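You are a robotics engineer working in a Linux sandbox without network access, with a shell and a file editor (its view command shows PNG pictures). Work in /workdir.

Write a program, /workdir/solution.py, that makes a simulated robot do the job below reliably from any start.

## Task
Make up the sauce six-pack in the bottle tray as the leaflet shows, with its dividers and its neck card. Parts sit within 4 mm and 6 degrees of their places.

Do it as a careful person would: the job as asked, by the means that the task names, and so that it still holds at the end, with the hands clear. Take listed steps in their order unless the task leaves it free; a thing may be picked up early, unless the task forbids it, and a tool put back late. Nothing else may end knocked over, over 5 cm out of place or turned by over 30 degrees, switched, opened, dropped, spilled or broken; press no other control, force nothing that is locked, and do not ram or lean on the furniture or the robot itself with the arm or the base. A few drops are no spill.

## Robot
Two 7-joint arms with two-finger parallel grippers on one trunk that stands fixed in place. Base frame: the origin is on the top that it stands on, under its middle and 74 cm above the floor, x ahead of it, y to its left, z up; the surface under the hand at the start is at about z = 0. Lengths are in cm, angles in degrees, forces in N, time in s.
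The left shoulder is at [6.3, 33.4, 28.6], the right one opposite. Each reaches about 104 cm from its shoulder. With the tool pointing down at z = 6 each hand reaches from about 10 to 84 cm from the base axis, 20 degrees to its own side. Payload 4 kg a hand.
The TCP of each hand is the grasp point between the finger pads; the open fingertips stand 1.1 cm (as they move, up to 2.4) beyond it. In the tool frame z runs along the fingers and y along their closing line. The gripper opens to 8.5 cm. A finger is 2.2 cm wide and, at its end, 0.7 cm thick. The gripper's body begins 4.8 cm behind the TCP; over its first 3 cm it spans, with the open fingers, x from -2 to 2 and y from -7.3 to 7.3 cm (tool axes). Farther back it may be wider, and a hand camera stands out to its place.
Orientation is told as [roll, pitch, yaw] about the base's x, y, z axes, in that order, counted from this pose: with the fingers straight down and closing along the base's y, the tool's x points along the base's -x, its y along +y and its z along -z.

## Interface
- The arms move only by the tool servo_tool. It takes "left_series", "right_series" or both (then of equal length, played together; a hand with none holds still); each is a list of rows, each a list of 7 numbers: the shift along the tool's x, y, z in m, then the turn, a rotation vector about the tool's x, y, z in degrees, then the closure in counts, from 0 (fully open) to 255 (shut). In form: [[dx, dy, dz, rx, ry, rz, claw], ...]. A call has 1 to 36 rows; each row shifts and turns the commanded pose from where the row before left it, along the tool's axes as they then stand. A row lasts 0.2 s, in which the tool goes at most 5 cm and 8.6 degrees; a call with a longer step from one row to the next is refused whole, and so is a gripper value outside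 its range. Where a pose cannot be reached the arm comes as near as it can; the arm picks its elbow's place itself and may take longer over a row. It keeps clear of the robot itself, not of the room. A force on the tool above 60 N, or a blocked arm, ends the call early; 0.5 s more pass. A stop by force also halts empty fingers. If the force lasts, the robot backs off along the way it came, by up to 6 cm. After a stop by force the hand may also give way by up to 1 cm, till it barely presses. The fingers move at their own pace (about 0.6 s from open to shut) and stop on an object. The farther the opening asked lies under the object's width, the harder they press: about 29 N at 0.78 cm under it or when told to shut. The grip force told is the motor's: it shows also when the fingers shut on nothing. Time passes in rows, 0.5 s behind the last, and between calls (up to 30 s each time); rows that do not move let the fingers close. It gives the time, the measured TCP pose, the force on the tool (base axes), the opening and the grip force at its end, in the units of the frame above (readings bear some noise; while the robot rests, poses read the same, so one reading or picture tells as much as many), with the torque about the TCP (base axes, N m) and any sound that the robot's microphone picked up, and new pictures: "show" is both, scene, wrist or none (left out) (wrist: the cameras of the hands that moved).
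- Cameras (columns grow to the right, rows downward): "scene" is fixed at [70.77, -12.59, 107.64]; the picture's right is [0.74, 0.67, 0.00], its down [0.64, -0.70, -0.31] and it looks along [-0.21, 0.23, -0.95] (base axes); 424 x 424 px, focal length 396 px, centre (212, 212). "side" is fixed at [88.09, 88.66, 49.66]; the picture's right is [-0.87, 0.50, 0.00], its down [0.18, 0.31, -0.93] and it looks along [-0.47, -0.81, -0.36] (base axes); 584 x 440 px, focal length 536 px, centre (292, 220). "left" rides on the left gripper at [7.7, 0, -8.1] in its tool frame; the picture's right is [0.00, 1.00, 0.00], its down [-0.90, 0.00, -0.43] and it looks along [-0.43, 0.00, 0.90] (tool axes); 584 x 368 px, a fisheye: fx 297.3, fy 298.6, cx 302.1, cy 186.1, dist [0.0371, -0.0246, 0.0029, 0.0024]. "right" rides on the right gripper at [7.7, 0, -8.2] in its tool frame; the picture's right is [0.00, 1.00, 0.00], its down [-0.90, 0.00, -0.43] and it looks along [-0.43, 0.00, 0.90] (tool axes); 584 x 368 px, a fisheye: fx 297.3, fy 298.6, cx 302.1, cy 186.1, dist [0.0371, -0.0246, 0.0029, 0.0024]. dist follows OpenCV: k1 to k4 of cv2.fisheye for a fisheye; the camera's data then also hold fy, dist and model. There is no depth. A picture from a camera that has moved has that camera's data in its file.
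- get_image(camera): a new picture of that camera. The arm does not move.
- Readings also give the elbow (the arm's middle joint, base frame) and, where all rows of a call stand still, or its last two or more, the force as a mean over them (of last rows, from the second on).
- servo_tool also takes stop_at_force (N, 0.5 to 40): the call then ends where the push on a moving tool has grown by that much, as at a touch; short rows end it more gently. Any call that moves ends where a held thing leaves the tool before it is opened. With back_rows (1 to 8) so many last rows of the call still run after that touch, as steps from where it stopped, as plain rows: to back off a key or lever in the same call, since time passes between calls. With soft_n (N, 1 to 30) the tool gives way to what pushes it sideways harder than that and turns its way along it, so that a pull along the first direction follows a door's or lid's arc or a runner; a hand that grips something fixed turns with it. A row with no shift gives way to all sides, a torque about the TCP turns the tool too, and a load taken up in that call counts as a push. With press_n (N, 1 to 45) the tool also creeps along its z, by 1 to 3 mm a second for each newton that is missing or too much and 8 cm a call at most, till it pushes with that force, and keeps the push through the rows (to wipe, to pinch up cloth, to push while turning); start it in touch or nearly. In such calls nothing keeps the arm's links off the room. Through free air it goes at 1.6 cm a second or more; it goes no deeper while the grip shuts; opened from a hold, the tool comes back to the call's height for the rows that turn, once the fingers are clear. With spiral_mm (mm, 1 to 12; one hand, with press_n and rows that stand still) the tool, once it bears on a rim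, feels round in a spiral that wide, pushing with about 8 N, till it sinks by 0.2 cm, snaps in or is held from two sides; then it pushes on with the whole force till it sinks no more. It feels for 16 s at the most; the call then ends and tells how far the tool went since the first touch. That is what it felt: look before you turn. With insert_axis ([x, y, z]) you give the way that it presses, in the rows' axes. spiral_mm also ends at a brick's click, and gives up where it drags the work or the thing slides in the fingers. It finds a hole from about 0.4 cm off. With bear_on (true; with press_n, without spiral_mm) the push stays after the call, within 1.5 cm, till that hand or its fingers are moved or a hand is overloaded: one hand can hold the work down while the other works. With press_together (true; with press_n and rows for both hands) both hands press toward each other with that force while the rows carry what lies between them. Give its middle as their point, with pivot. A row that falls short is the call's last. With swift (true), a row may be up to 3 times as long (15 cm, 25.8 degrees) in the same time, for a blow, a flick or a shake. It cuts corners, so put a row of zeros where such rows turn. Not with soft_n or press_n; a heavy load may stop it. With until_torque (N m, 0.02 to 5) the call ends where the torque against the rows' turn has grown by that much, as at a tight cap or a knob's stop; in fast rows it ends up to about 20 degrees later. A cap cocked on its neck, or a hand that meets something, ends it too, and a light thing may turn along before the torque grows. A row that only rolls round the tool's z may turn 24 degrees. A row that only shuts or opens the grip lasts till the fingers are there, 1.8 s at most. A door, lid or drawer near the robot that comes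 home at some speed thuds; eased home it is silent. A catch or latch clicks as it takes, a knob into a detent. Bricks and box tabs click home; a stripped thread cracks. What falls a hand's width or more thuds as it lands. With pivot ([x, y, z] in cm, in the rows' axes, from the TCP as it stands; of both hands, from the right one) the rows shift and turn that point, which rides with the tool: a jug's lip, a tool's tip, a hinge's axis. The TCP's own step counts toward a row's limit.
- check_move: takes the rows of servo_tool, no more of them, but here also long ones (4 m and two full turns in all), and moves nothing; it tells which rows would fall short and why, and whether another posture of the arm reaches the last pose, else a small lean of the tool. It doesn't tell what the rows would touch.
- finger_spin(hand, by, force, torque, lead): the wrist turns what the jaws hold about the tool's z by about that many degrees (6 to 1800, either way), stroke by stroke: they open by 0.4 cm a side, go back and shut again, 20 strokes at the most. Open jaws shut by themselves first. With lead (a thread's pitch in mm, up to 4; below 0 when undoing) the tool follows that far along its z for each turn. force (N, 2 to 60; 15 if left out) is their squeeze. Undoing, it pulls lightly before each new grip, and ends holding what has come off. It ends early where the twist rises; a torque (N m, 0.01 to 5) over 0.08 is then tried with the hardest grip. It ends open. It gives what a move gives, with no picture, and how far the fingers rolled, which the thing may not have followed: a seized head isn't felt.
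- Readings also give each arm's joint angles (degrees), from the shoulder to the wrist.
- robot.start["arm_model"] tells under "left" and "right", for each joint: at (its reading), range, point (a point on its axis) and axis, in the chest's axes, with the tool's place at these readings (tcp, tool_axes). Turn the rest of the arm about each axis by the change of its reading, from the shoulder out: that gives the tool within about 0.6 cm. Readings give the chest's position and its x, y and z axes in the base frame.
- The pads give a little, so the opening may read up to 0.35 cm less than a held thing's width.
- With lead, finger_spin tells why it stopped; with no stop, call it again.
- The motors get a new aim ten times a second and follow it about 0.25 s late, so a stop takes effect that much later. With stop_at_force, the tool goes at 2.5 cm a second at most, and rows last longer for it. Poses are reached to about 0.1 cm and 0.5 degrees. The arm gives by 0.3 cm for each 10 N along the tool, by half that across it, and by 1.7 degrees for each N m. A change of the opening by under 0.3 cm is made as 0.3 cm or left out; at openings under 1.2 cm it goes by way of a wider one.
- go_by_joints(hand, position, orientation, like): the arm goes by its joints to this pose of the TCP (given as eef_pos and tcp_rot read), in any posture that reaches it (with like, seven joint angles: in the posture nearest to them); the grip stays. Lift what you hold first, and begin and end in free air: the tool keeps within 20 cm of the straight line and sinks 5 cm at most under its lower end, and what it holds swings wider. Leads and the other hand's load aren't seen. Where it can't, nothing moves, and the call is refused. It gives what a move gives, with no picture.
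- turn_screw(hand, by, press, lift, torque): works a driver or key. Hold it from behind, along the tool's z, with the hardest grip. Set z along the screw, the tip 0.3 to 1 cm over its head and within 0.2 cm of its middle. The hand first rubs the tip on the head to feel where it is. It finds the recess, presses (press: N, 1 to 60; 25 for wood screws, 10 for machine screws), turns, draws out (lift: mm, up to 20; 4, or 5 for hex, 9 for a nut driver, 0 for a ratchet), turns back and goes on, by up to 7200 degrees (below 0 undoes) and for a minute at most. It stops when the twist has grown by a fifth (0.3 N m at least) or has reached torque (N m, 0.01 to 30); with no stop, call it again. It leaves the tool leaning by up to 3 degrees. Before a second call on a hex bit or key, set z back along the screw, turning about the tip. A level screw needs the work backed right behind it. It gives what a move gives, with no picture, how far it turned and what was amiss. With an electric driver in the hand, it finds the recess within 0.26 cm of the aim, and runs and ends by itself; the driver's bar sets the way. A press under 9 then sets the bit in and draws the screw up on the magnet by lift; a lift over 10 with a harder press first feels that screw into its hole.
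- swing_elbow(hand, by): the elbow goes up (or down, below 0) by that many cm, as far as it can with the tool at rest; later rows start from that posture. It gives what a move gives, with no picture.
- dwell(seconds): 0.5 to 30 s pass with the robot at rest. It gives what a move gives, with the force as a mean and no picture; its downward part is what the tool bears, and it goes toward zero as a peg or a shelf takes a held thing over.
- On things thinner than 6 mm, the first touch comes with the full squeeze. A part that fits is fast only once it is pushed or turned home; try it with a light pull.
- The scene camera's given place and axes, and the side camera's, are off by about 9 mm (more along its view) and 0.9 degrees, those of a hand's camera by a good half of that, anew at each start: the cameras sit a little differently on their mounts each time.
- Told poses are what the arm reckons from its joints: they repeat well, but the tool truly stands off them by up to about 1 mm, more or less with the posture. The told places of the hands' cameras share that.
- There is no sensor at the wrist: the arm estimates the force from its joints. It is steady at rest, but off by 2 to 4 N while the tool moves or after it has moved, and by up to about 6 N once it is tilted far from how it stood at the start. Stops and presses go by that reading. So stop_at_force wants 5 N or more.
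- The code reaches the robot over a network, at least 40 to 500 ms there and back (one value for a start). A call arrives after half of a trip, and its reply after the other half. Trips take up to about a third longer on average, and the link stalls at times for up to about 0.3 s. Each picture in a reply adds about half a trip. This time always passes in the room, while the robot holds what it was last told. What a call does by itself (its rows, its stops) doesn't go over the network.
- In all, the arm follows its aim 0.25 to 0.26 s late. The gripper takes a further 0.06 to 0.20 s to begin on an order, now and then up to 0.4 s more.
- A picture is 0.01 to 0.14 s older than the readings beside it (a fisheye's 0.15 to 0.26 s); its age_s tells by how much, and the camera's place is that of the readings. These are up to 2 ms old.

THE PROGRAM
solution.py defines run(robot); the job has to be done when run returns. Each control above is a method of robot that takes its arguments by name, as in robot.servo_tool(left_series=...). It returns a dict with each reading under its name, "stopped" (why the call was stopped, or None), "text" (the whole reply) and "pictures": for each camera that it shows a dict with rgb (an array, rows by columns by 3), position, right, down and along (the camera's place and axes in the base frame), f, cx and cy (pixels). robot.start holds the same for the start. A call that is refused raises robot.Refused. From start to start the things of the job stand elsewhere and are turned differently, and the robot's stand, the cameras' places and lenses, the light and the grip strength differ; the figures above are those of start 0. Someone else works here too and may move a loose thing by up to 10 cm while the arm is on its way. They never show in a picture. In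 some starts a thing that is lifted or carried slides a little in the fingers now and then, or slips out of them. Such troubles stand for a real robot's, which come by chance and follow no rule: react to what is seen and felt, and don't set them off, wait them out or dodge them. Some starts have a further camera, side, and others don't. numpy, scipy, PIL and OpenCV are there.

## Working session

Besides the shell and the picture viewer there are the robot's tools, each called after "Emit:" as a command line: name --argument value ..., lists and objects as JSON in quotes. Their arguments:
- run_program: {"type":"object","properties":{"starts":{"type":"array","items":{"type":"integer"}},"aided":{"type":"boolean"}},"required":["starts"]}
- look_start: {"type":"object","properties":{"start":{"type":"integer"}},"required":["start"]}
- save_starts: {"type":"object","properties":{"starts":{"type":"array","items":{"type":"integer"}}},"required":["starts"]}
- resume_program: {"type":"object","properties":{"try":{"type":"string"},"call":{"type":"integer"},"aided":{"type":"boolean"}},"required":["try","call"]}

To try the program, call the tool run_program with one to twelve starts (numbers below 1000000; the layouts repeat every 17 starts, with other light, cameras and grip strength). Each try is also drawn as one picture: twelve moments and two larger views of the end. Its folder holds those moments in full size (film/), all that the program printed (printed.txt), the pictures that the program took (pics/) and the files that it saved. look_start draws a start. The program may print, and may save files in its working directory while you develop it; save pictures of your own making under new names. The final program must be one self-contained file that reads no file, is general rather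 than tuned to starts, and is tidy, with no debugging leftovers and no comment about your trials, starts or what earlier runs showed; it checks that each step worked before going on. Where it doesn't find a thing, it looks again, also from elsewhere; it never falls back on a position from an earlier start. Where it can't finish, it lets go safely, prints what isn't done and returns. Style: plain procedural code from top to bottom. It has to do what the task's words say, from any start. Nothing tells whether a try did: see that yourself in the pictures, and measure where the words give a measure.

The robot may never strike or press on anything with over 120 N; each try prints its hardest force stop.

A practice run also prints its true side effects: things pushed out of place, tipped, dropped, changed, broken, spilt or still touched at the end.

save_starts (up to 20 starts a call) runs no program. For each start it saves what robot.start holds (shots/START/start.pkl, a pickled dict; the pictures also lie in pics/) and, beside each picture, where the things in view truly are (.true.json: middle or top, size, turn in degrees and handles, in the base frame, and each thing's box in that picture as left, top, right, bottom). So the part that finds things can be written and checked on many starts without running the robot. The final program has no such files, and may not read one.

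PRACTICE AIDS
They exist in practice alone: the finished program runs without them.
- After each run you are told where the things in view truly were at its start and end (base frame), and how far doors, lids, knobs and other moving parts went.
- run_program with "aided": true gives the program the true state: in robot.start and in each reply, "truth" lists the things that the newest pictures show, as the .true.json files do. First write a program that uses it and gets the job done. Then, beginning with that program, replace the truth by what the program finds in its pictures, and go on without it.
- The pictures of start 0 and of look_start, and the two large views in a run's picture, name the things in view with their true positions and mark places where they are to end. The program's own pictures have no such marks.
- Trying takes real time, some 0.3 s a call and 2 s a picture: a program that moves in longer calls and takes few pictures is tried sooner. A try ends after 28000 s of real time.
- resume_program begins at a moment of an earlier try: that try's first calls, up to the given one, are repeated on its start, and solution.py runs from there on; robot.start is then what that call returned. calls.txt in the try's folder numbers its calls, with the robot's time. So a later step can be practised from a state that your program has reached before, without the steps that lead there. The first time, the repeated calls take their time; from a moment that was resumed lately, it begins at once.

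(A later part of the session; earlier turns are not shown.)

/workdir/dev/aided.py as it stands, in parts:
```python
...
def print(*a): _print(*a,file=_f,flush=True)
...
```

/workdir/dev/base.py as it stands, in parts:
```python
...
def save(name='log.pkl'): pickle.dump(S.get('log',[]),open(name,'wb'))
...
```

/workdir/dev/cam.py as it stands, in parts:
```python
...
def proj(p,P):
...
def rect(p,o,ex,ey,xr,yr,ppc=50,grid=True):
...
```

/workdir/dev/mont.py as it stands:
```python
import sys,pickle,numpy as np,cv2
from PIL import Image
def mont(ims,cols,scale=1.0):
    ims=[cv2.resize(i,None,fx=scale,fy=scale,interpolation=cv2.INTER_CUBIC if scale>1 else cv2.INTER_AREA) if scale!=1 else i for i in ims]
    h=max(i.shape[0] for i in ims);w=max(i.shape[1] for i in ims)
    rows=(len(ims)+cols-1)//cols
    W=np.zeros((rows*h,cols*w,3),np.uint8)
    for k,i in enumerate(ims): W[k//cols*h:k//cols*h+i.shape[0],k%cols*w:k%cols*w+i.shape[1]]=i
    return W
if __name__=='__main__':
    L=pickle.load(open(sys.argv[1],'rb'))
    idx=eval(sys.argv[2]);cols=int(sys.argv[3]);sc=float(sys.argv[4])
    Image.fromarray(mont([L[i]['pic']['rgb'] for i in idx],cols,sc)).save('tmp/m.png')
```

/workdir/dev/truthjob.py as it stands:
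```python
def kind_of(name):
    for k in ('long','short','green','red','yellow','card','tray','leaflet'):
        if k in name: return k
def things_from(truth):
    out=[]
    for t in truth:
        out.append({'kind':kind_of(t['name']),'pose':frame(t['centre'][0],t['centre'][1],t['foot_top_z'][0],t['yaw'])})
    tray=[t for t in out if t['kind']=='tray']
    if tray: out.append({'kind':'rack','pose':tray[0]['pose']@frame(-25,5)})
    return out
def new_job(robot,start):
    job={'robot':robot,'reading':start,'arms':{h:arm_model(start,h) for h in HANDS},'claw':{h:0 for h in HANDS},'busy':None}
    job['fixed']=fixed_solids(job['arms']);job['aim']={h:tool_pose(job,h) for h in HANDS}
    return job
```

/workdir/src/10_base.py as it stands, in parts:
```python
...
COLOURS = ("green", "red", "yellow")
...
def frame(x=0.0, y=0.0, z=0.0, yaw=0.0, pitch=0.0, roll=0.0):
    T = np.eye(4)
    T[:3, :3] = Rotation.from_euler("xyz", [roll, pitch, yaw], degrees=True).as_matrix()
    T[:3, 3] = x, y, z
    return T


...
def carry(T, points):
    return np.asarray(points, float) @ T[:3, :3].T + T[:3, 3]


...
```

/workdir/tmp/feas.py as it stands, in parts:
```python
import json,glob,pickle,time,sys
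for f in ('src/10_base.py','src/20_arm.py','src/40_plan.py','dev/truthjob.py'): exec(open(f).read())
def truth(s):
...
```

```bash
cd /workdir && python3 - <<'E'
import pickle
L=pickle.load(open('runs/007_start1/log.pkl','rb'))
print([(i,l['tag'],l['cam'],l.get('kind')) for i,l in enumerate(L)][:40])
print(L[0]['pic'].keys())
for t in L[6]['truth']: print(t)
E
python3 dev/mont.py runs/007_start1/log.pkl "range(0,12)" 3 1.0
```

```text
[(0, 'survey', 'left', None), (1, 'survey', 'left', None), (2, 'survey', 'right', None), (3, 'survey', 'right', None), (4, 'survey', 'right', None), (5, 'survey', 'right', None), (6, 'survey', 'scene', None), (7, 'tray', 'left', None), (8, 'tray', 'left', None), (9, 'tray', 'left', None), (10, 'tray', 'left', None), (11, 'pre', 'left', 'long'), (12, 'grip', 'left', 'long'), (13, 'lift', 'left', 'long'), (14, 'above', 'left', 'long'), (15, 'down', 'left', 'long'), (16, 'after', 'left', 'long'), (17, 'pre', 'left', 'short'), (18, 'grip', 'left', 'short'), (19, 'lift', 'left', 'short'), (20, 'above', 'left', 'short'), (21, 'down', 'left', 'short'), (22, 'after', 'left', 'short'), (23, 'pre', 'left', 'short'), (24, 'grip', 'left', 'short'), (25, 'lift', 'left', 'short'), (26, 'above', 'left', 'short'), (27, 'down', 'left', 'short'), (28, 'after', 'left', 'short'), (29, 'pre', 'left', 'green'), (30, 'grip', 'left', 'green'), (31, 'lift', 'left', 'green'), (32, 'above', 'left', 'green'), (33, 'down', 'left', 'green'), (34, 'after', 'left', 'green'), (35, 'pre', 'left', 'green'), (36, 'grip', 'left', 'green'), (37, 'lift', 'left', 'green'), (38, 'above', 'left', 'green'), (39, 'down', 'left', 'green')]
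dict_keys(['position', 'right', 'down', 'along', 'f', 'cx', 'cy', 'fy', 'dist', 'model', 'age_s', 'rgb'])
{'name': 'long divider', 'centre': [21.9, -0.7, 3.5], 'size': [17.2, 0.3, 5.8], 'yaw': 45.0, 'tilt': 0, 'foot_top_z': [0.6, 6.4]}
{'name': 'short divider', 'centre': [27.6, -6.4, 3.5], 'size': [11.9, 0.3, 5.8], 'yaw': 45.0, 'tilt': 0, 'foot_top_z': [0.6, 6.4]}
{'name': 'short divider', 'centre': [24.7, -3.5, 3.5], 'size': [11.9, 0.3, 5.8], 'yaw': 45.0, 'tilt': 0, 'foot_top_z': [0.6, 6.4]}
{'name': 'red sauce bottle', 'centre': [63.6, 48.1, 6.5], 'size': [4.6, 4.6, 12.9], 'yaw': -82.0, 'tilt': 0, 'foot_top_z': [0.0, 12.9]}
{'name': 'red sauce bottle', 'centre': [52.7, 1.5, 6.5], 'size': [4.6, 4.6, 12.9], 'yaw': -107.0, 'tilt': 0, 'foot_top_z': [0.0, 12.9]}
{'name': 'green sauce bottle', 'centre': [53.1, 29.5, 6.5], 'size': [4.6, 4.6, 12.9], 'yaw': 155.0, 'tilt': 0, 'foot_top_z': [0.0, 12.9]}
{'name': 'green sauce bottle', 'centre': [62.0, 18.8, 6.5], 'size': [4.6, 4.6, 12.9], 'yaw': -171.0, 'tilt': 0, 'foot_top_z': [0.0, 12.9]}
{'name': 'yellow sauce bottle', 'centre': [69.4, 9.1, 6.5], 'size': [4.6, 4.6, 12.9], 'yaw': -23.0, 'tilt': 0, 'foot_top_z': [0.0, 12.9]}
{'name': 'yellow sauce bottle', 'centre': [71.3, 21.3, 6.5], 'size': [4.6, 4.6, 12.9], 'yaw': -3.0, 'tilt': 0, 'foot_top_z': [0.0, 12.9]}
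{'name': 'neck card', 'centre': [34.5, -15.8, 3.2], 'size': [15.6, 10.3, 6.4], 'yaw': 132.0, 'tilt': 0, 'foot_top_z': [0.0, 6.4]}
```

View /workdir/tmp/m.png

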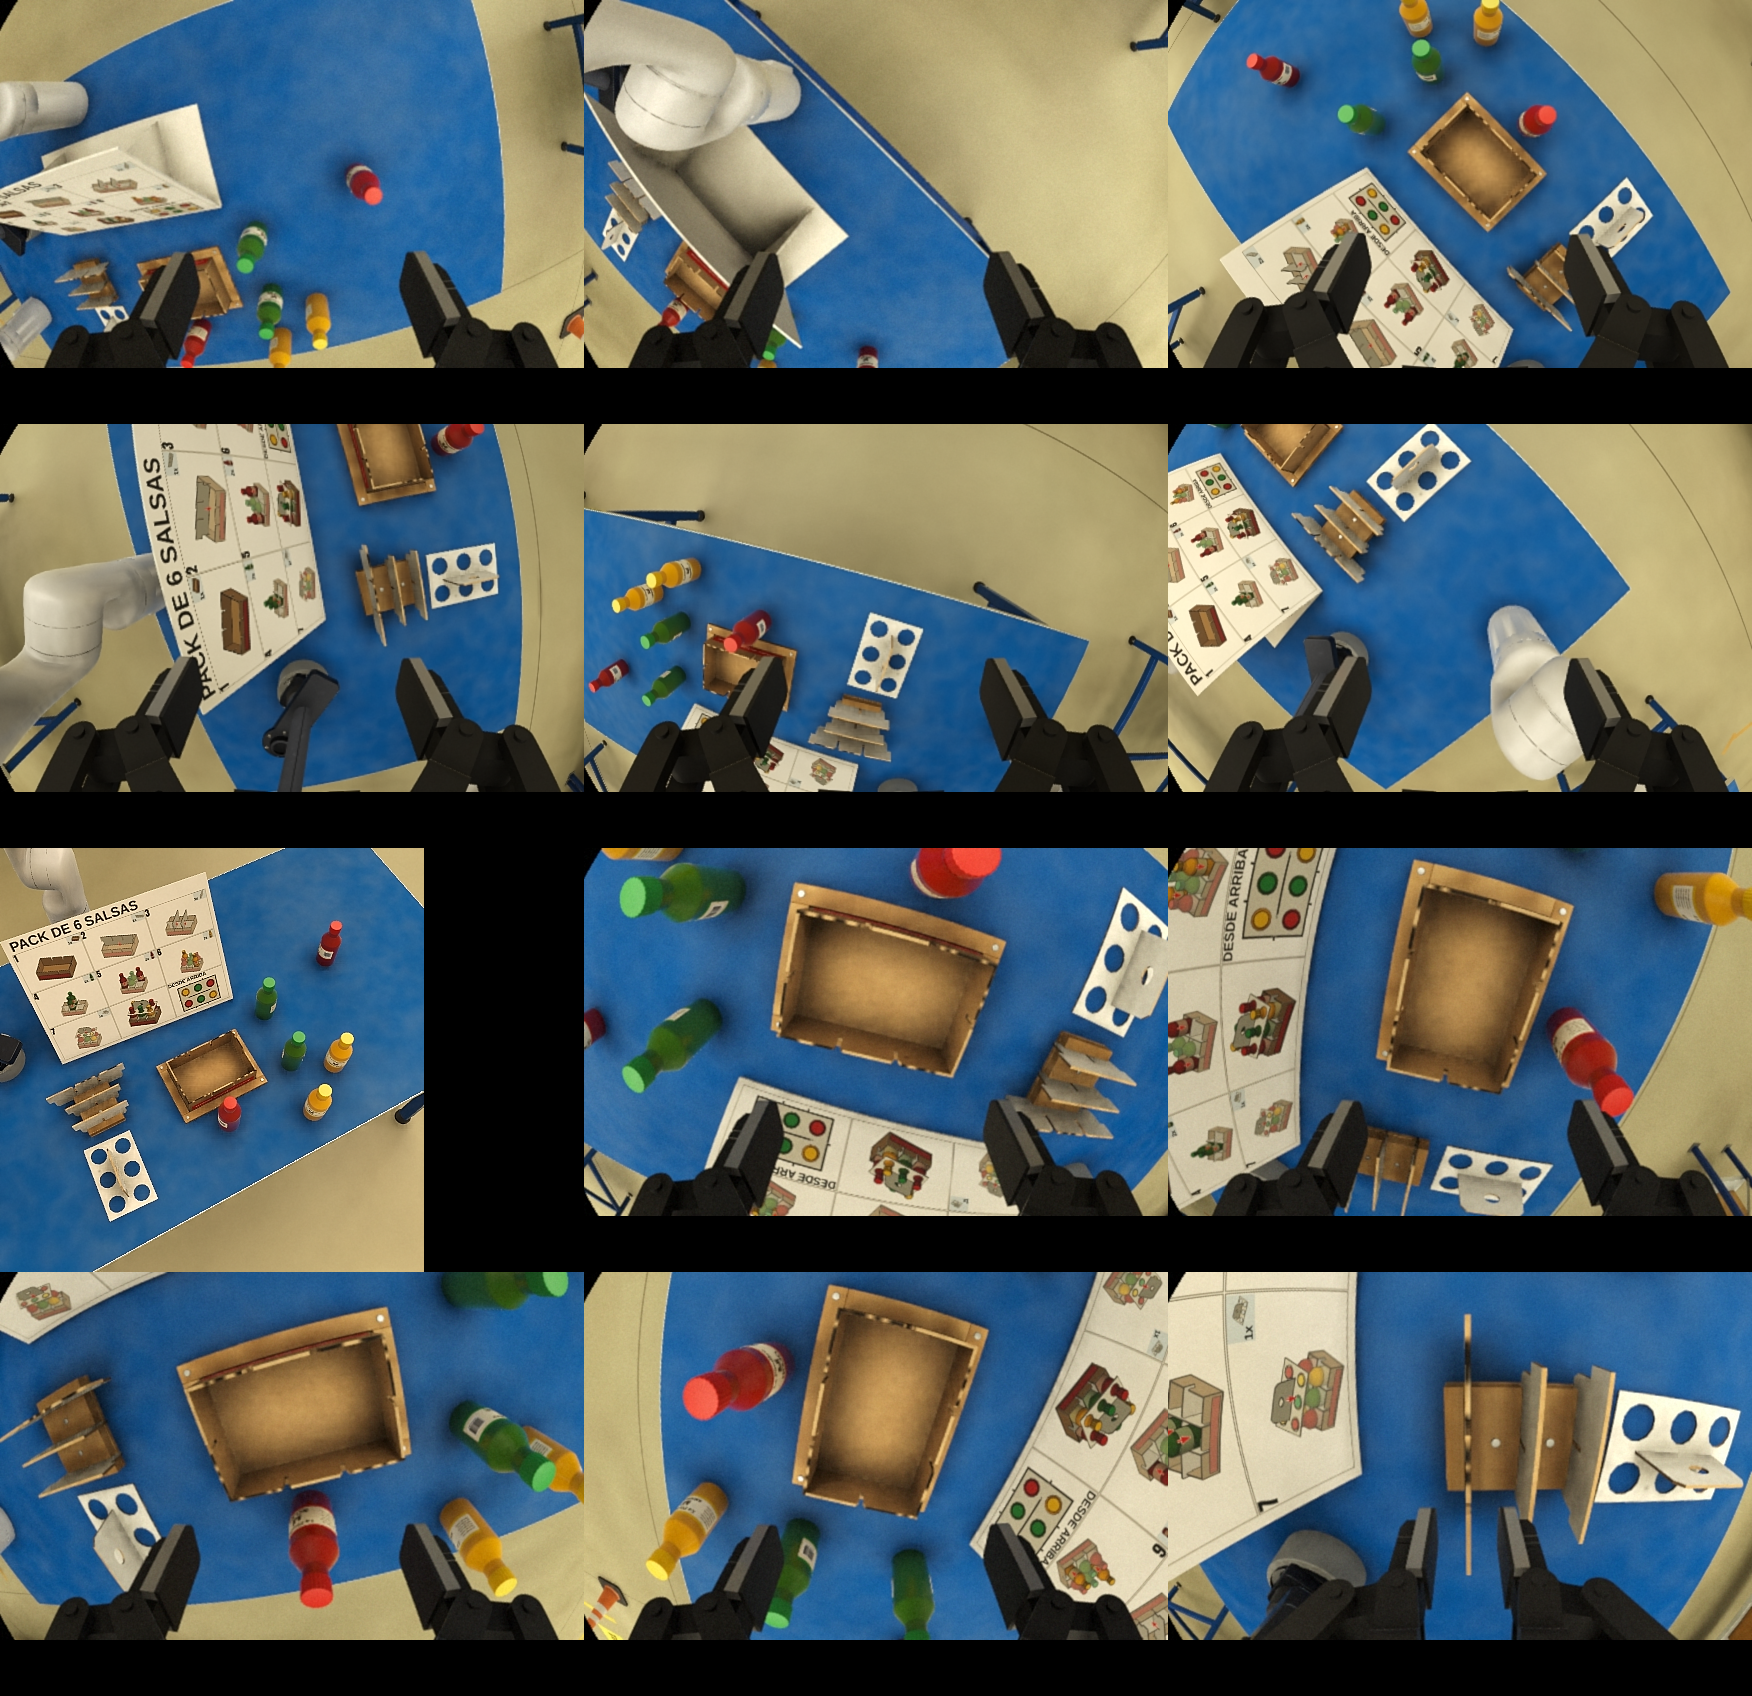

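```bash
cd /workdir && python3 - <<'E'
import pickle
L=pickle.load(open('runs/007_start1/log.pkl','rb'))
print([(i,l['tag'],l.get('kind')) for i,l in enumerate(L)][40:])
E
python3 dev/mont.py runs/007_start1/log.pkl "[13,14,16,20,22,28,29,31,32,34,62,64]" 3 1.0
```

```text
[(40, 'after', 'green'), (41, 'pre', 'red'), (42, 'grip', 'red'), (43, 'lift', 'red'), (44, 'above', 'red'), (45, 'down', 'red'), (46, 'after', 'red'), (47, 'pre', 'red'), (48, 'grip', 'red'), (49, 'lift', 'red'), (50, 'above', 'red'), (51, 'down', 'red'), (52, 'after', 'red'), (53, 'pre', 'yellow'), (54, 'grip', 'yellow'), (55, 'lift', 'yellow'), (56, 'above', 'yellow'), (57, 'down', 'yellow'), (58, 'after', 'yellow'), (59, 'pre', 'yellow'), (60, 'grip', 'yellow'), (61, 'lift', 'yellow'), (62, 'above', 'yellow'), (63, 'down', 'yellow'), (64, 'after', 'yellow'), (65, 'pre', 'card'), (66, 'grip', 'card'), (67, 'lift', 'card'), (68, 'above', 'card'), (69, 'down', 'card'), (70, 'after', 'card'), (71, 'end', None)]
```

View /workdir/tmp/m.png

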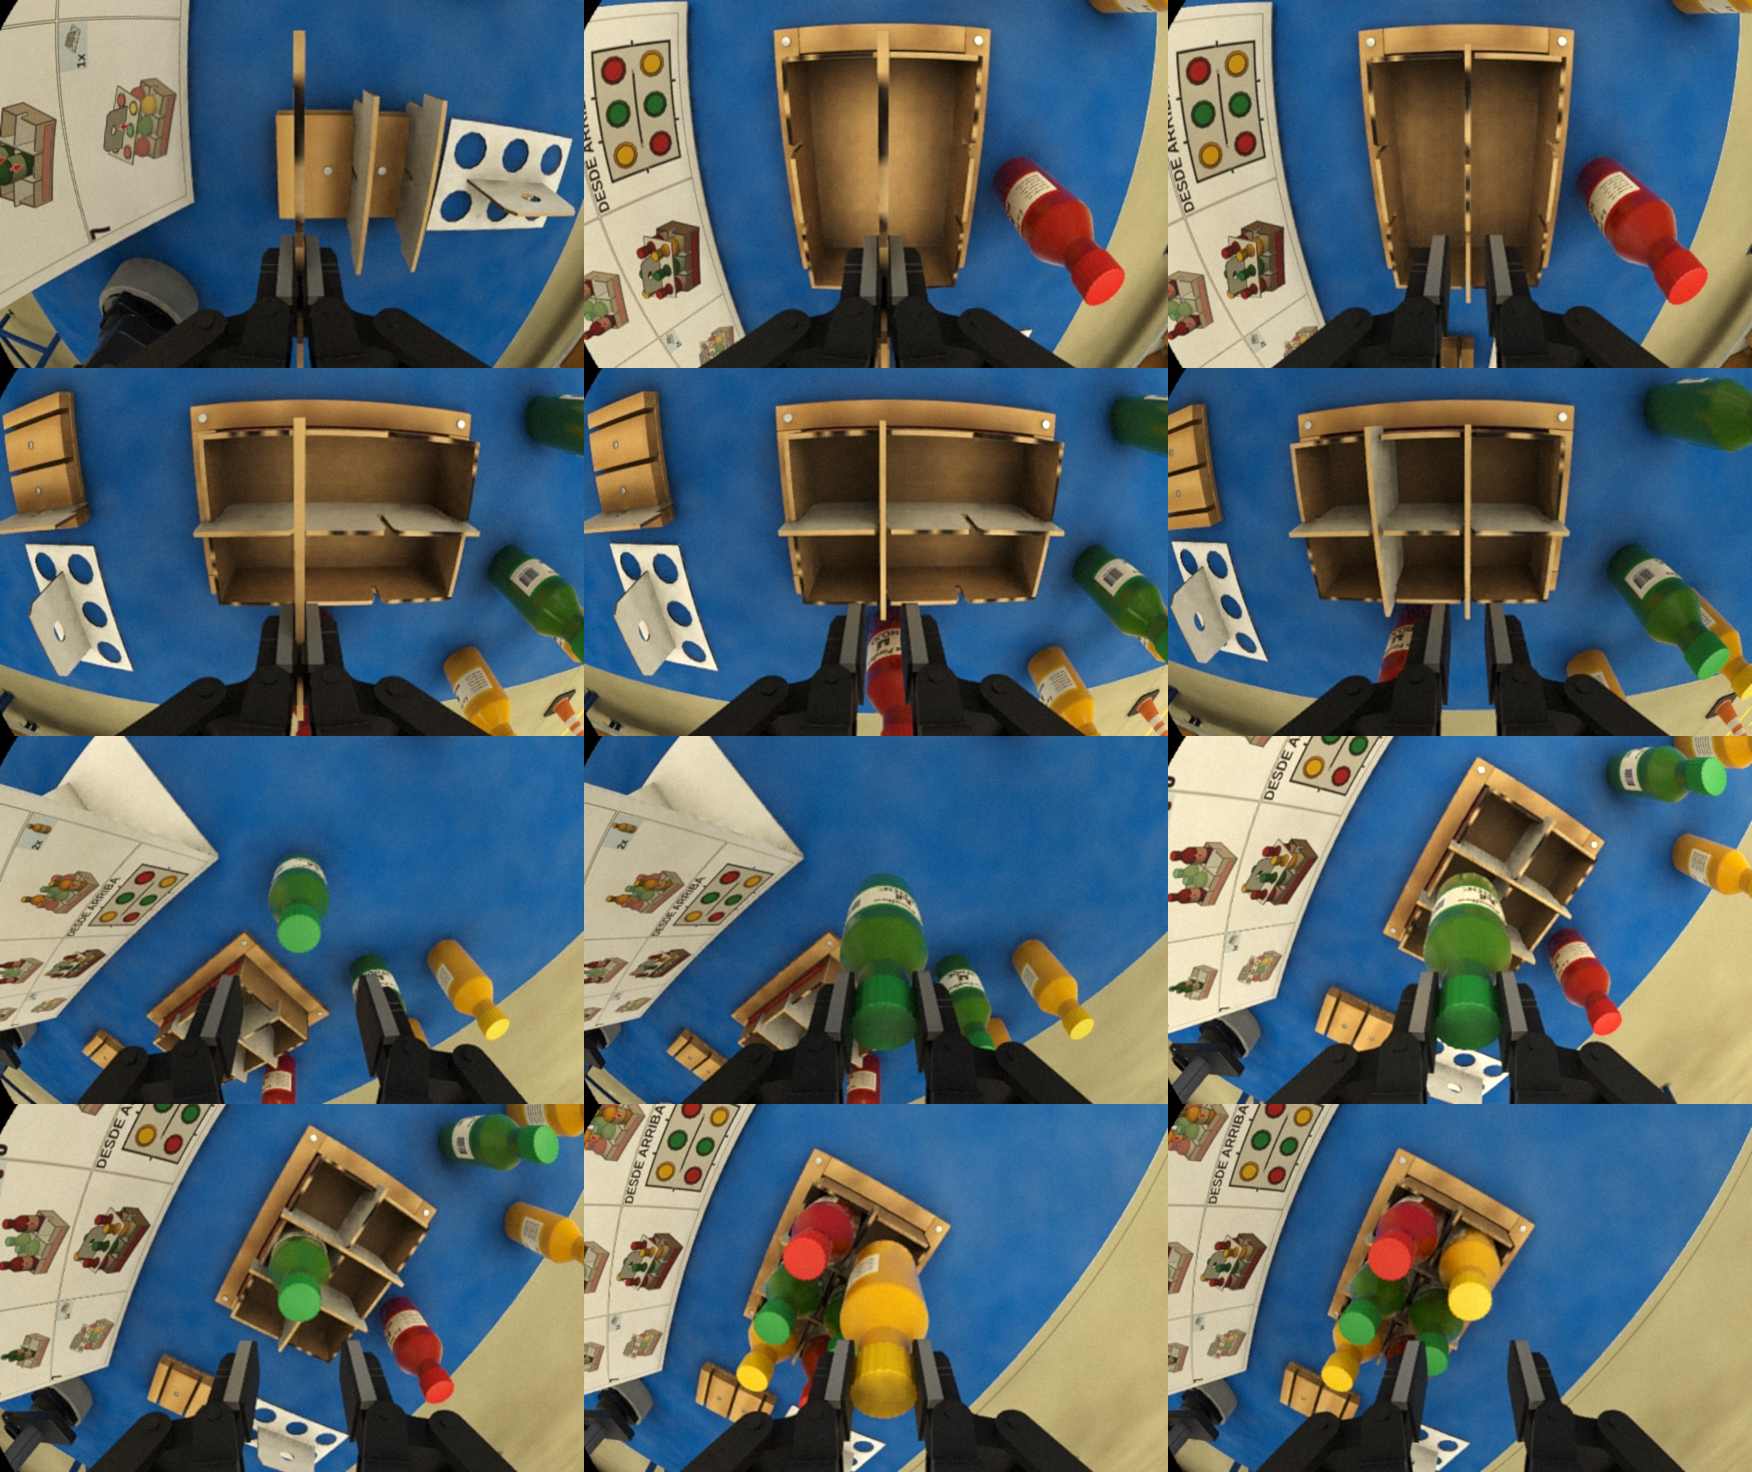

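```bash
cd /workdir && for d in runs/006* runs/007*; do echo == $d; grep -B3 -A3 -E "LOST" $d/log.txt | cut -c1-200; grep -E "SLID|TROUBLE" $d/log.txt | cut -c1-150; done
```

```text
== runs/006_start0
== runs/006_start2
== runs/007_start1
   above t 141.8 off [ 0.01 -0.17 -0.39] tilt 5 open 0.28 26.6 F [-0.6, 0.4, -0.6] SLID
   down t 145.7 off [-0.02 -0.13 -0.36] tilt 4 open 0.28 26.9 F [0.5, -0.1, 7.1] SLID
== runs/007_start10
== runs/007_start13
== runs/007_start14
== runs/007_start3
   down t 97.4 off [ 0.02 -0.11 -0.04] tilt 0 open 0.28 36.7 F [-1.0, -1.3, -0.2] 
short right lean 0 cost 2.7 t 101.1
   grip t 112.6 off [ 0.01 -0.11  0.03] tilt 0 open 0.28 37.1 F [-3.0, 2.4, 1.1] 
  LOST lift stopped in row 4 (right hand): the held thing left the tool; the commanded pose is now the measured one from [ 39.  -20.    0.6] at [ 39.  -20.    8.1] t 115.0 []
short right lean 0 cost 2.6 t 118.7
   grip t 129.4 off [-0.04 -0.1  -0.02] tilt 0 open 0.28 36.2 F [0.6, 1.4, 1.4] 
   lift t 132.1 off [-0.04 -0.09 -0.03] tilt 0 open 0.28 36.6 F [-0.7, 2.1, 1.9] 
--
   down t 200.5 off [-0.05 -0.01  0.02] tilt 1 open 2.56 41.3 F [0.2, 0.0, 0.2] 
green left lean 0 cost 1.8 t 204.3
   grip t 264.5 off [0.   0.04 0.06] tilt 0 open 2.56 41.8 F [-1.4, -1.4, 0.1] 
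  LOST lift stopped in row 4 (left hand): the held thing left the tool; the commanded pose is now the measured one from [50.7 46.9  0. ] at [50.7 46.9  7.6] t 267.0 []
   MOVED green [50.7 46.9  0. ] -> [50.5, 47.4, 6.5] -150.0 tilt 0 t 270.5
green left lean 0 cost 0.6 t 270.5
   grip t 282.3 off [0.02 0.05 0.03] tilt 0 open 2.56 41.8 F [-2.3, -1.2, 0.3] 
--
   down t 371.2 off [-0.08  0.08 -0.32] tilt 0 open 2.56 41.2 F [-2.2, -0.7, 5.8] SLID
yellow right lean 0 cost 1.1 t 375.8
   grip t 390.4 off [-0.07 -0.01  0.06] tilt 0 open 2.56 41.7 F [-0.3, 1.6, 4.1] 
  LOST lift stopped in row 4 (right hand): the held thing left the tool; the commanded pose is now the measured one from [35.8 20.9  0. ] at [35.9 20.9  7.5] t 392.9 []
yellow right lean 0 cost 1.0 t 396.4
   grip t 408.3 off [0.08 0.06 0.04] tilt 0 open 2.56 41.2 F [-0.8, 1.3, 1.9] 
   lift t 410.9 off [ 0.04  0.09 -0.03] tilt 0 open 2.56 41.9 F [-2.0, 0.9, 0.0] 
   down t 371.2 off [-0.08  0.08 -0.32] tilt 0 open 2.56 41.2 F [-2.2, -0.7, 5.8] SLID
== runs/007_start4
red left lean 0 cost 0.6 t 184.6
   grip t 194.4 off [-0.02  0.02  0.05] tilt 0 open 2.56 40.2 F [-0.3, 1.1, 1.4] 
   lift t 195.9 off [0.02 0.02 0.03] tilt 0 open 2.56 39.2 F [-0.5, 0.1, -1.0] 
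  LOST the left arm did not arrive (stopped (left hand): the held thing left the tool; the commanded pose is now the measured one) from [57.2 34.9  0. ] at [56.3 21.   9.5] t 199.0 []
   MOVED red [57.2 34.9  0. ] -> [50.6, 18.4, 2.3] 141.0 tilt 90 t 202.0
   MOVED red [50.6 18.4 -0.7] -> [50.6, 18.4, 2.3] 141.0 tilt 90 t 202.0
TROUBLE the left arm did not arrive (stopped (left hand): the held thing left the tool; the commanded pose is now the measured one)
   above t 136.0 off [-0.15 -0.02 -0.35] tilt 1 open 2.56 39.8 F [-1.3, -0.3, -1.8] SLID
   down t 139.6 off [-0.15 -0.04 -0.31] tilt 1 open 2.56 40.2 F [-0.8, -0.2, -2.2] SLID
   lift t 153.4 off [-0.02 -0.   -0.38] tilt 0 open 2.56 39.8 F [-0.7, 0.8, -2.9] SLID
   above t 158.9 off [ 0.    0.02 -0.47] tilt 0 open 2.56 39.6 F [-0.8, -0.3, -0.2] SLID
   down t 162.4 off [ 0.06 -0.07 -0.31] tilt 0 open 2.56 40.1 F [-1.2, 0.3, -0.7] SLID
TROUBLE the left arm did not arrive (stopped (left hand): the held thing left the tool; the commanded pose is now the measured one)
== runs/007_start5
red right lean 20 cost 3.9 t 225.1
   grip t 286.8 off [-0.07  0.    0.03] tilt 0 open 2.57 21.6 F [-0.2, -0.6, 0.4] 
   lift t 289.1 off [-0.01  0.04 -0.06] tilt 0 open 2.57 22.0 F [-1.1, -1.1, -2.5] 
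  LOST the right arm did not arrive (stopped (right hand): the held thing left the tool; the commanded pose is now the measured one) from [ 25.2 -16.3   0. ] at [37.8  0.8 10.3] t 295.3 ['heard: thud'
   MOVED red [ 25.2 -16.3   0. ] -> [33.7, 6.8, 2.3] -155.0 tilt 90 t 298.7
   MOVED red [33.7  6.8 -0.9] -> [33.7, 6.8, 2.3] -155.0 tilt 90 t 298.7
TROUBLE the right arm did not arrive (stopped (right hand): the held thing left the tool; the commanded pose is now the measured one)
TROUBLE the right arm did not arrive (stopped (right hand): the held thing left the tool; the commanded pose is now the measured one)
== runs/007_start6
   above t 75.5 off [ 0.03 -0.04 -0.4 ] tilt 0 open 0.27 26.0 F [1.5, 0.5, -0.8] SLID
   down t 79.1 off [-0.03  0.05 -0.4 ] tilt 0 open 0.27 26.0 F [-0.6, -0.1, 1.5] SLID
   lift t 116.2 off [-0.05  0.   -0.27] tilt 3 open 0.27 25.8 F [-0.1, 1.8, -1.1] SLID
   above t 119.6 off [-0.   -0.03 -0.29] tilt 3 open 0.27 25.1 F [0.0, 0.7, -0.2] SLID
   down t 123.2 off [-0.    0.05 -0.33] tilt 2 open 0.27 26.1 F [0.9, 0.7, 5.2] SLID
   above t 214.6 off [-0.18  0.04 -0.31] tilt 1 open 2.57 30.8 F [1.7, -0.4, -2.4] SLID
   down t 218.4 off [-0.13  0.04 -0.27] tilt 1 open 2.57 31.2 F [1.6, 0.5, -2.0] SLID
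== runs/007_start7
== runs/007_start8grep: runs/006_start0/log.txt: No such file or directory
grep: runs/006_start0/log.txt: No such file or directory
grep: runs/006_start2/log.txt: No such file or directory
grep: runs/006_start2/log.txt: No such file or directory
```

```bash
cd /workdir && cat > tmp/col.py <<'E'
import sys,pickle,json,glob
sys.path.insert(0,'dev')
import numpy as np,cv2
from mont import mont
from PIL import Image
ims=[]
for s in range(17):
    st=pickle.load(open(f'shots/{s}/start.pkl','rb'))
    p=st['pictures']
    ims.append(np.hstack([cv2.resize(p[c]['rgb'],(int(p[c]['rgb'].shape[1]*184/p[c]['rgb'].shape[0]),184),interpolation=cv2.INTER_AREA) for c in ('scene','left','right')]))
Image.fromarray(mont(ims,2)).save('tmp/m.png')
E
python3 tmp/col.py
```

```text
(no output)
```

View /workdir/tmp/m.png

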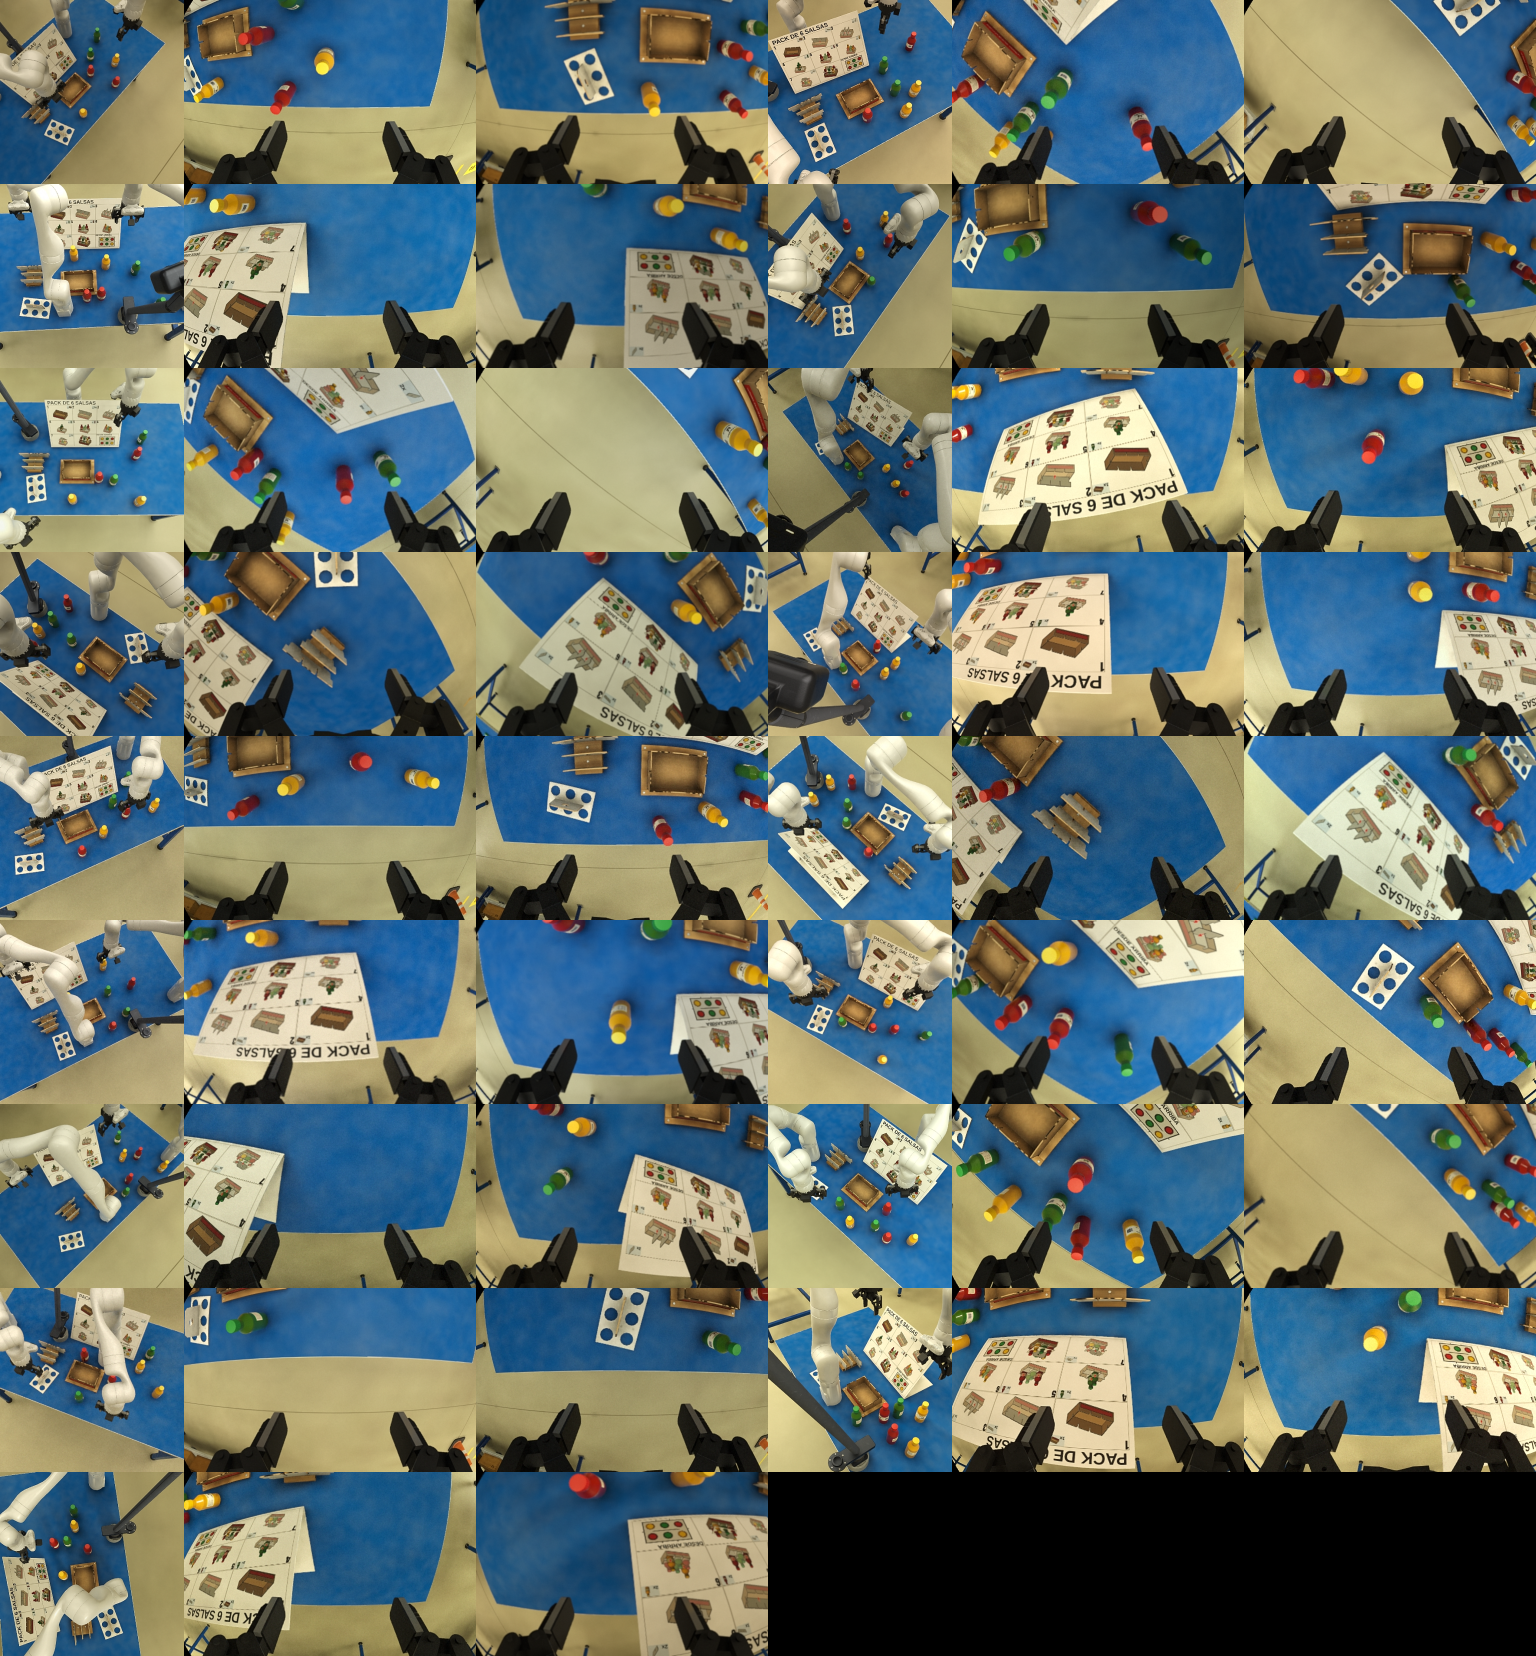

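```bash
cd /workdir && cat > tmp/col2.py <<'E'
import sys,pickle,json,glob
sys.path.insert(0,'dev')
import numpy as np,cv2
from cam import proj
from mont import mont
from PIL import Image
# per start/camera: table colour (median of blue) and white colour (bright low-sat)
for d in sorted(glob.glob('runs/007*')):
    L=pickle.load(open(d+'/log.pkl','rb'))
    for cam in('left','right','scene'):
        P=[l['pic']['rgb'] for l in L if l['cam']==cam and l['tag'] in('survey','tray')]
        out=[]
        for rgb in P[:5]:
            a=rgb.reshape(-1,3).astype(float)
            b=a[a[:,2]>1.2*np.maximum(a[:,0],a[:,1])+10]
            out.append(np.median(b,0).astype(int).tolist())
        a=np.concatenate([p.reshape(-1,3) for p in P]).astype(float)
        mn=a.min(1);w=a[(mn>np.percentile(mn,96))&(a.max(1)<254)]
        print(d[9:],cam,out,np.median(w,0))
E
python3 tmp/col2.py
```

```text
start1 left [[37, 98, 154], [40, 98, 154], [38, 92, 146], [34, 82, 129], [35, 85, 135]] [226. 215. 185.]
start1 right [[39, 95, 148], [30, 81, 130], [36, 90, 140], [34, 96, 153]] [235. 224. 196.]
start1 scene [[39, 93, 140]] [239. 218. 183.]
start10 left [[32, 83, 134], [34, 92, 151], [34, 81, 129], [27, 72, 118], [31, 81, 130]] [211. 201. 176.]
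start10 right [[33, 88, 145], [38, 101, 167], [40, 108, 175], [36, 100, 164], [30, 82, 138]] [213. 211. 189.]
start10 scene [[36, 92, 145]] [249. 240. 216.]
start13 left [[38, 104, 151], [39, 99, 141], [34, 84, 123], [33, 85, 127], [34, 85, 125]] [223. 214. 177.]
start13 right [[39, 101, 150], [34, 88, 132], [38, 94, 142], [36, 95, 144]] [247. 231. 192.]
start13 scene [[37, 103, 157]] [250. 249. 214.]
start14 left [[35, 89, 139], [36, 97, 147], [34, 83, 127], [35, 86, 132], [37, 90, 137]] [200. 189. 160.]
start14 right [[32, 90, 140], [31, 87, 137], [30, 90, 142], [26, 81, 129], [31, 79, 122]] [178. 172. 143.]
start14 scene [[35, 93, 141]] [208. 196. 166.]
start3 left [[28, 80, 122], [41, 109, 161], [36, 87, 131], [40, 99, 149], [30, 79, 123]] [240. 237. 196.]
start3 right [[36, 87, 132], [35, 85, 131], [28, 78, 125], [25, 69, 110], [33, 77, 118]] [233. 214. 177.]
start3 scene [[31, 84, 126]] [233. 222. 184.]
start4 left [[38, 107, 168], [37, 105, 168], [38, 99, 155], [35, 94, 150], [37, 99, 158]] [212. 211. 191.]
start4 right [[43, 112, 173], [36, 102, 163], [42, 111, 173], [33, 98, 158]] [231. 230. 207.]
start4 scene [[44, 115, 169]] [234. 231. 199.]
start5 left [[46, 114, 172], [36, 101, 157], [38, 94, 145], [44, 101, 154], [41, 105, 160]] [250. 245. 210.]
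start5 right [[37, 94, 140], [32, 85, 127], [34, 89, 133], [32, 88, 133], [33, 81, 121]] [226. 216. 176.]
start5 scene [[23, 65, 102]] [185. 180. 155.]
start6 left [[32, 86, 138], [35, 89, 138], [31, 75, 118], [36, 90, 138], [32, 79, 125]] [220. 208. 174.]
start6 right [[29, 79, 126], [26, 75, 120], [30, 81, 128], [33, 89, 139]] [202. 200. 169.]
start6 scene [[31, 78, 122]] [212. 201. 171.]
start7 left [[48, 114, 168], [39, 100, 152], [42, 95, 141], [37, 90, 134], [40, 99, 150]] [251. 231. 197.]
start7 right [[37, 97, 150], [37, 96, 149], [38, 102, 154], [40, 110, 169], [35, 92, 143]] [216. 210. 183.]
start7 scene [[38, 96, 146]] [243. 230. 203.]
start8 left [[32, 97, 155], [34, 94, 151], [37, 97, 153], [38, 94, 148], [38, 96, 151]] [228. 224. 196.]
start8 right [[33, 83, 132], [36, 94, 148], [35, 93, 149], [37, 97, 155], [33, 82, 130]] [236. 227. 199.]
start8 scene [[35, 92, 145]] [241. 230. 199.]
```

```bash
cd /workdir && cat > tmp/col3.py <<'E'
import sys,pickle,json,glob
sys.path.insert(0,'dev')
import numpy as np,cv2
from cam import proj
from PIL import Image
exec(open('src/10_base.py').read())
exec(open('dev/truthjob.py').read())
S={}
rng=np.random.default_rng(0)
for d in sorted(glob.glob('runs/007*')):
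    L=pickle.load(open(d+'/log.pkl','rb'))
    for l in L:
        if l['tag'] not in('survey','tray','pre'): continue
        p=l['pic'];rgb=cv2.GaussianBlur(p['rgb'],(0,0),0.8)
        for t in things_from(l['truth']):
            k=t['kind'];T=t['pose']
            if l['tag']=='pre' and (k not in COLOURS or T[2,3]>0.1): continue
            if k in COLOURS: P=np.c_[rng.uniform(-.6,.6,(20,2)),np.r_[rng.uniform(0.5,9,14),rng.uniform(11.5,12.9,6)]]
            elif k=='tray': P=np.c_[rng.uniform(-9,9,60),rng.uniform(-6,6,60),rng.uniform(0,.5,60)]
            elif k=='card': P=np.c_[rng.uniform(-6,6,30),rng.uniform(-.4,.4,30),rng.uniform(0,2,30)]
            elif k in('long','short'): P=np.c_[rng.uniform(-4,4,20),np.zeros(20),rng.uniform(3.5,5,20)]
            else: continue
            uv=proj(p,carry(T,P)).round().astype(int)
            ok=(uv[:,0]>30)&(uv[:,0]<rgb.shape[1]-30)&(uv[:,1]>10)&(uv[:,1]<(220 if l['cam']!='scene' else 420))
            S.setdefault('short' if k=='long' else k,[]).append(rgb[uv[ok,1],uv[ok,0]])
        if l['tag']=='survey':
            P=np.c_[rng.uniform(100,130,30),rng.uniform(-60,60,30),np.zeros(30)]
            uv=proj(p,P).round().astype(int)
            ok=(uv[:,0]>30)&(uv[:,0]<rgb.shape[1]-30)&(uv[:,1]>10)&(uv[:,1]<220)
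            S.setdefault('floor',[]).append(rgb[uv[ok,1],uv[ok,0]])
            if l['cam']!='scene': S.setdefault('finger',[]).append(rgb[rng.integers(330,368,20),rng.integers(60,140,20)])
col={'red':(255,0,0),'green':(0,200,0),'yellow':(255,255,0),'tray':(160,80,20),'card':(255,255,255),'short':(0,255,255),'floor':(255,0,255),'finger':(100,100,255)}
im=np.zeros((1300,1400,3),np.uint8)
for k,v in S.items():
    v=np.concatenate(v);h=cv2.cvtColor((v[None]/255).astype(np.float32),cv2.COLOR_RGB2HSV)[0]
    H=(h[:,0]+60)%360-60
    for a,b,c in zip(H,h[:,1],h[:,2]):
        cv2.circle(im,(int((a+60)*4.5),int(620-b*600)),1,col[k],-1)
        if 15<a<70: cv2.circle(im,(int(b*1200+50),int(1280-c*600)),1,col[k],-1)
for a in range(-60,250,10): cv2.putText(im,str(a),(int((a+60)*4.5),640),0,.4,(255,255,255));cv2.line(im,(int((a+60)*4.5),620),(int((a+60)*4.5),628),(255,255,255))
for b in range(11):
    cv2.putText(im,str(b/10),(0,620-b*60),0,.4,(255,255,255));cv2.putText(im,str(b/10),(0,1280-b*60),0,.4,(255,255,255));cv2.putText(im,str(b/10),(50+b*120,1295),0,.4,(255,255,255))
Image.fromarray(im).save('tmp/m.png')
E
python3 tmp/col3.py
```

```text
(no output)
```

View /workdir/tmp/m.png

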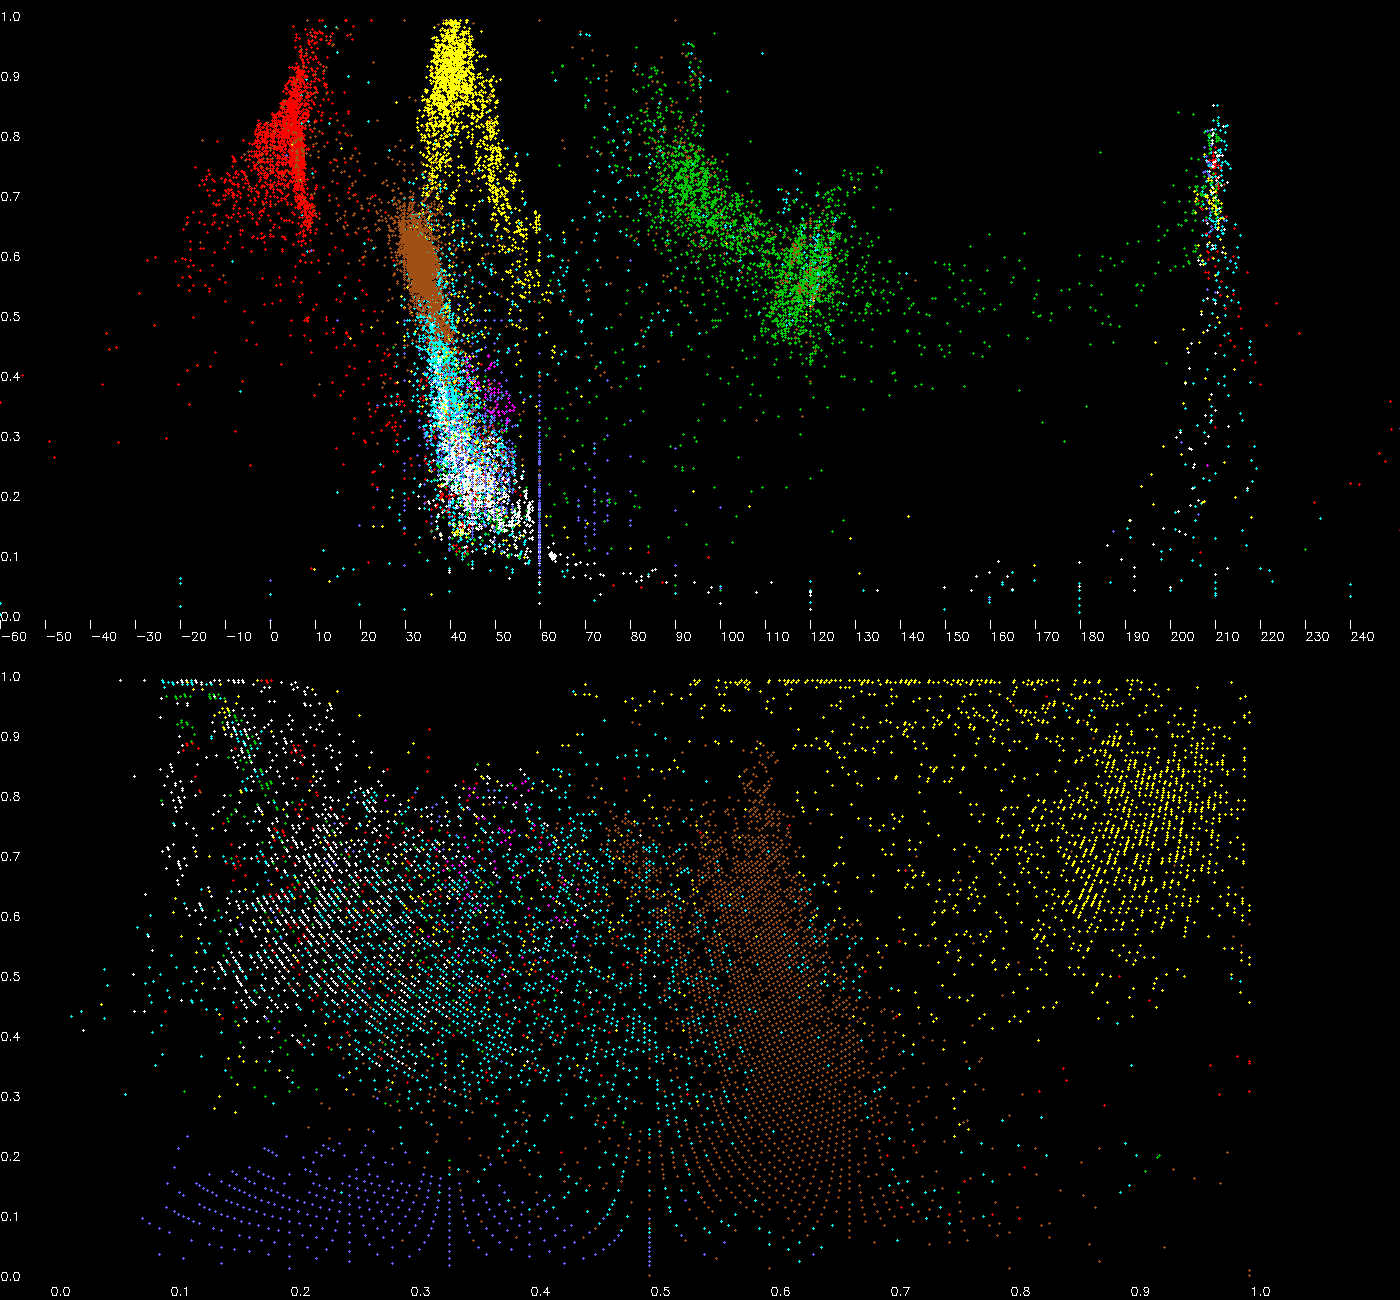

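```bash
cd /workdir && cat > tmp/r2.py <<'E'
import sys,pickle
sys.path.insert(0,'dev')
import numpy as np,cv2
from cam import proj,rect
from mont import mont
from PIL import Image
exec(open('src/10_base.py').read())
exec(open('dev/truthjob.py').read())
L=pickle.load(open('runs/007_start1/log.pkl','rb'))
th=things_from(L[7]['truth'])
T=[t for t in th if t['kind']=='tray'][0]['pose']
ims=[rect(L[7]['pic'],T[:3,3]+[0,0,.8],T[:3,0],T[:3,1],(-12,12),(-10,10),30),rect(L[8]['pic'],T[:3,3]+[0,0,.8],T[:3,0],T[:3,1],(-12,12),(-10,10),30)]
R=T@frame(-25,5)
ims+=[rect(L[i]['pic'],R[:3,3]+[0,0,2],T[:3,0],T[:3,1],(-12,12),(-10,10),30) for i in(23,25)]
Image.fromarray(mont(ims,2)).save('tmp/m.png')
E
python3 tmp/r2.py
```

```text
(no output)
```

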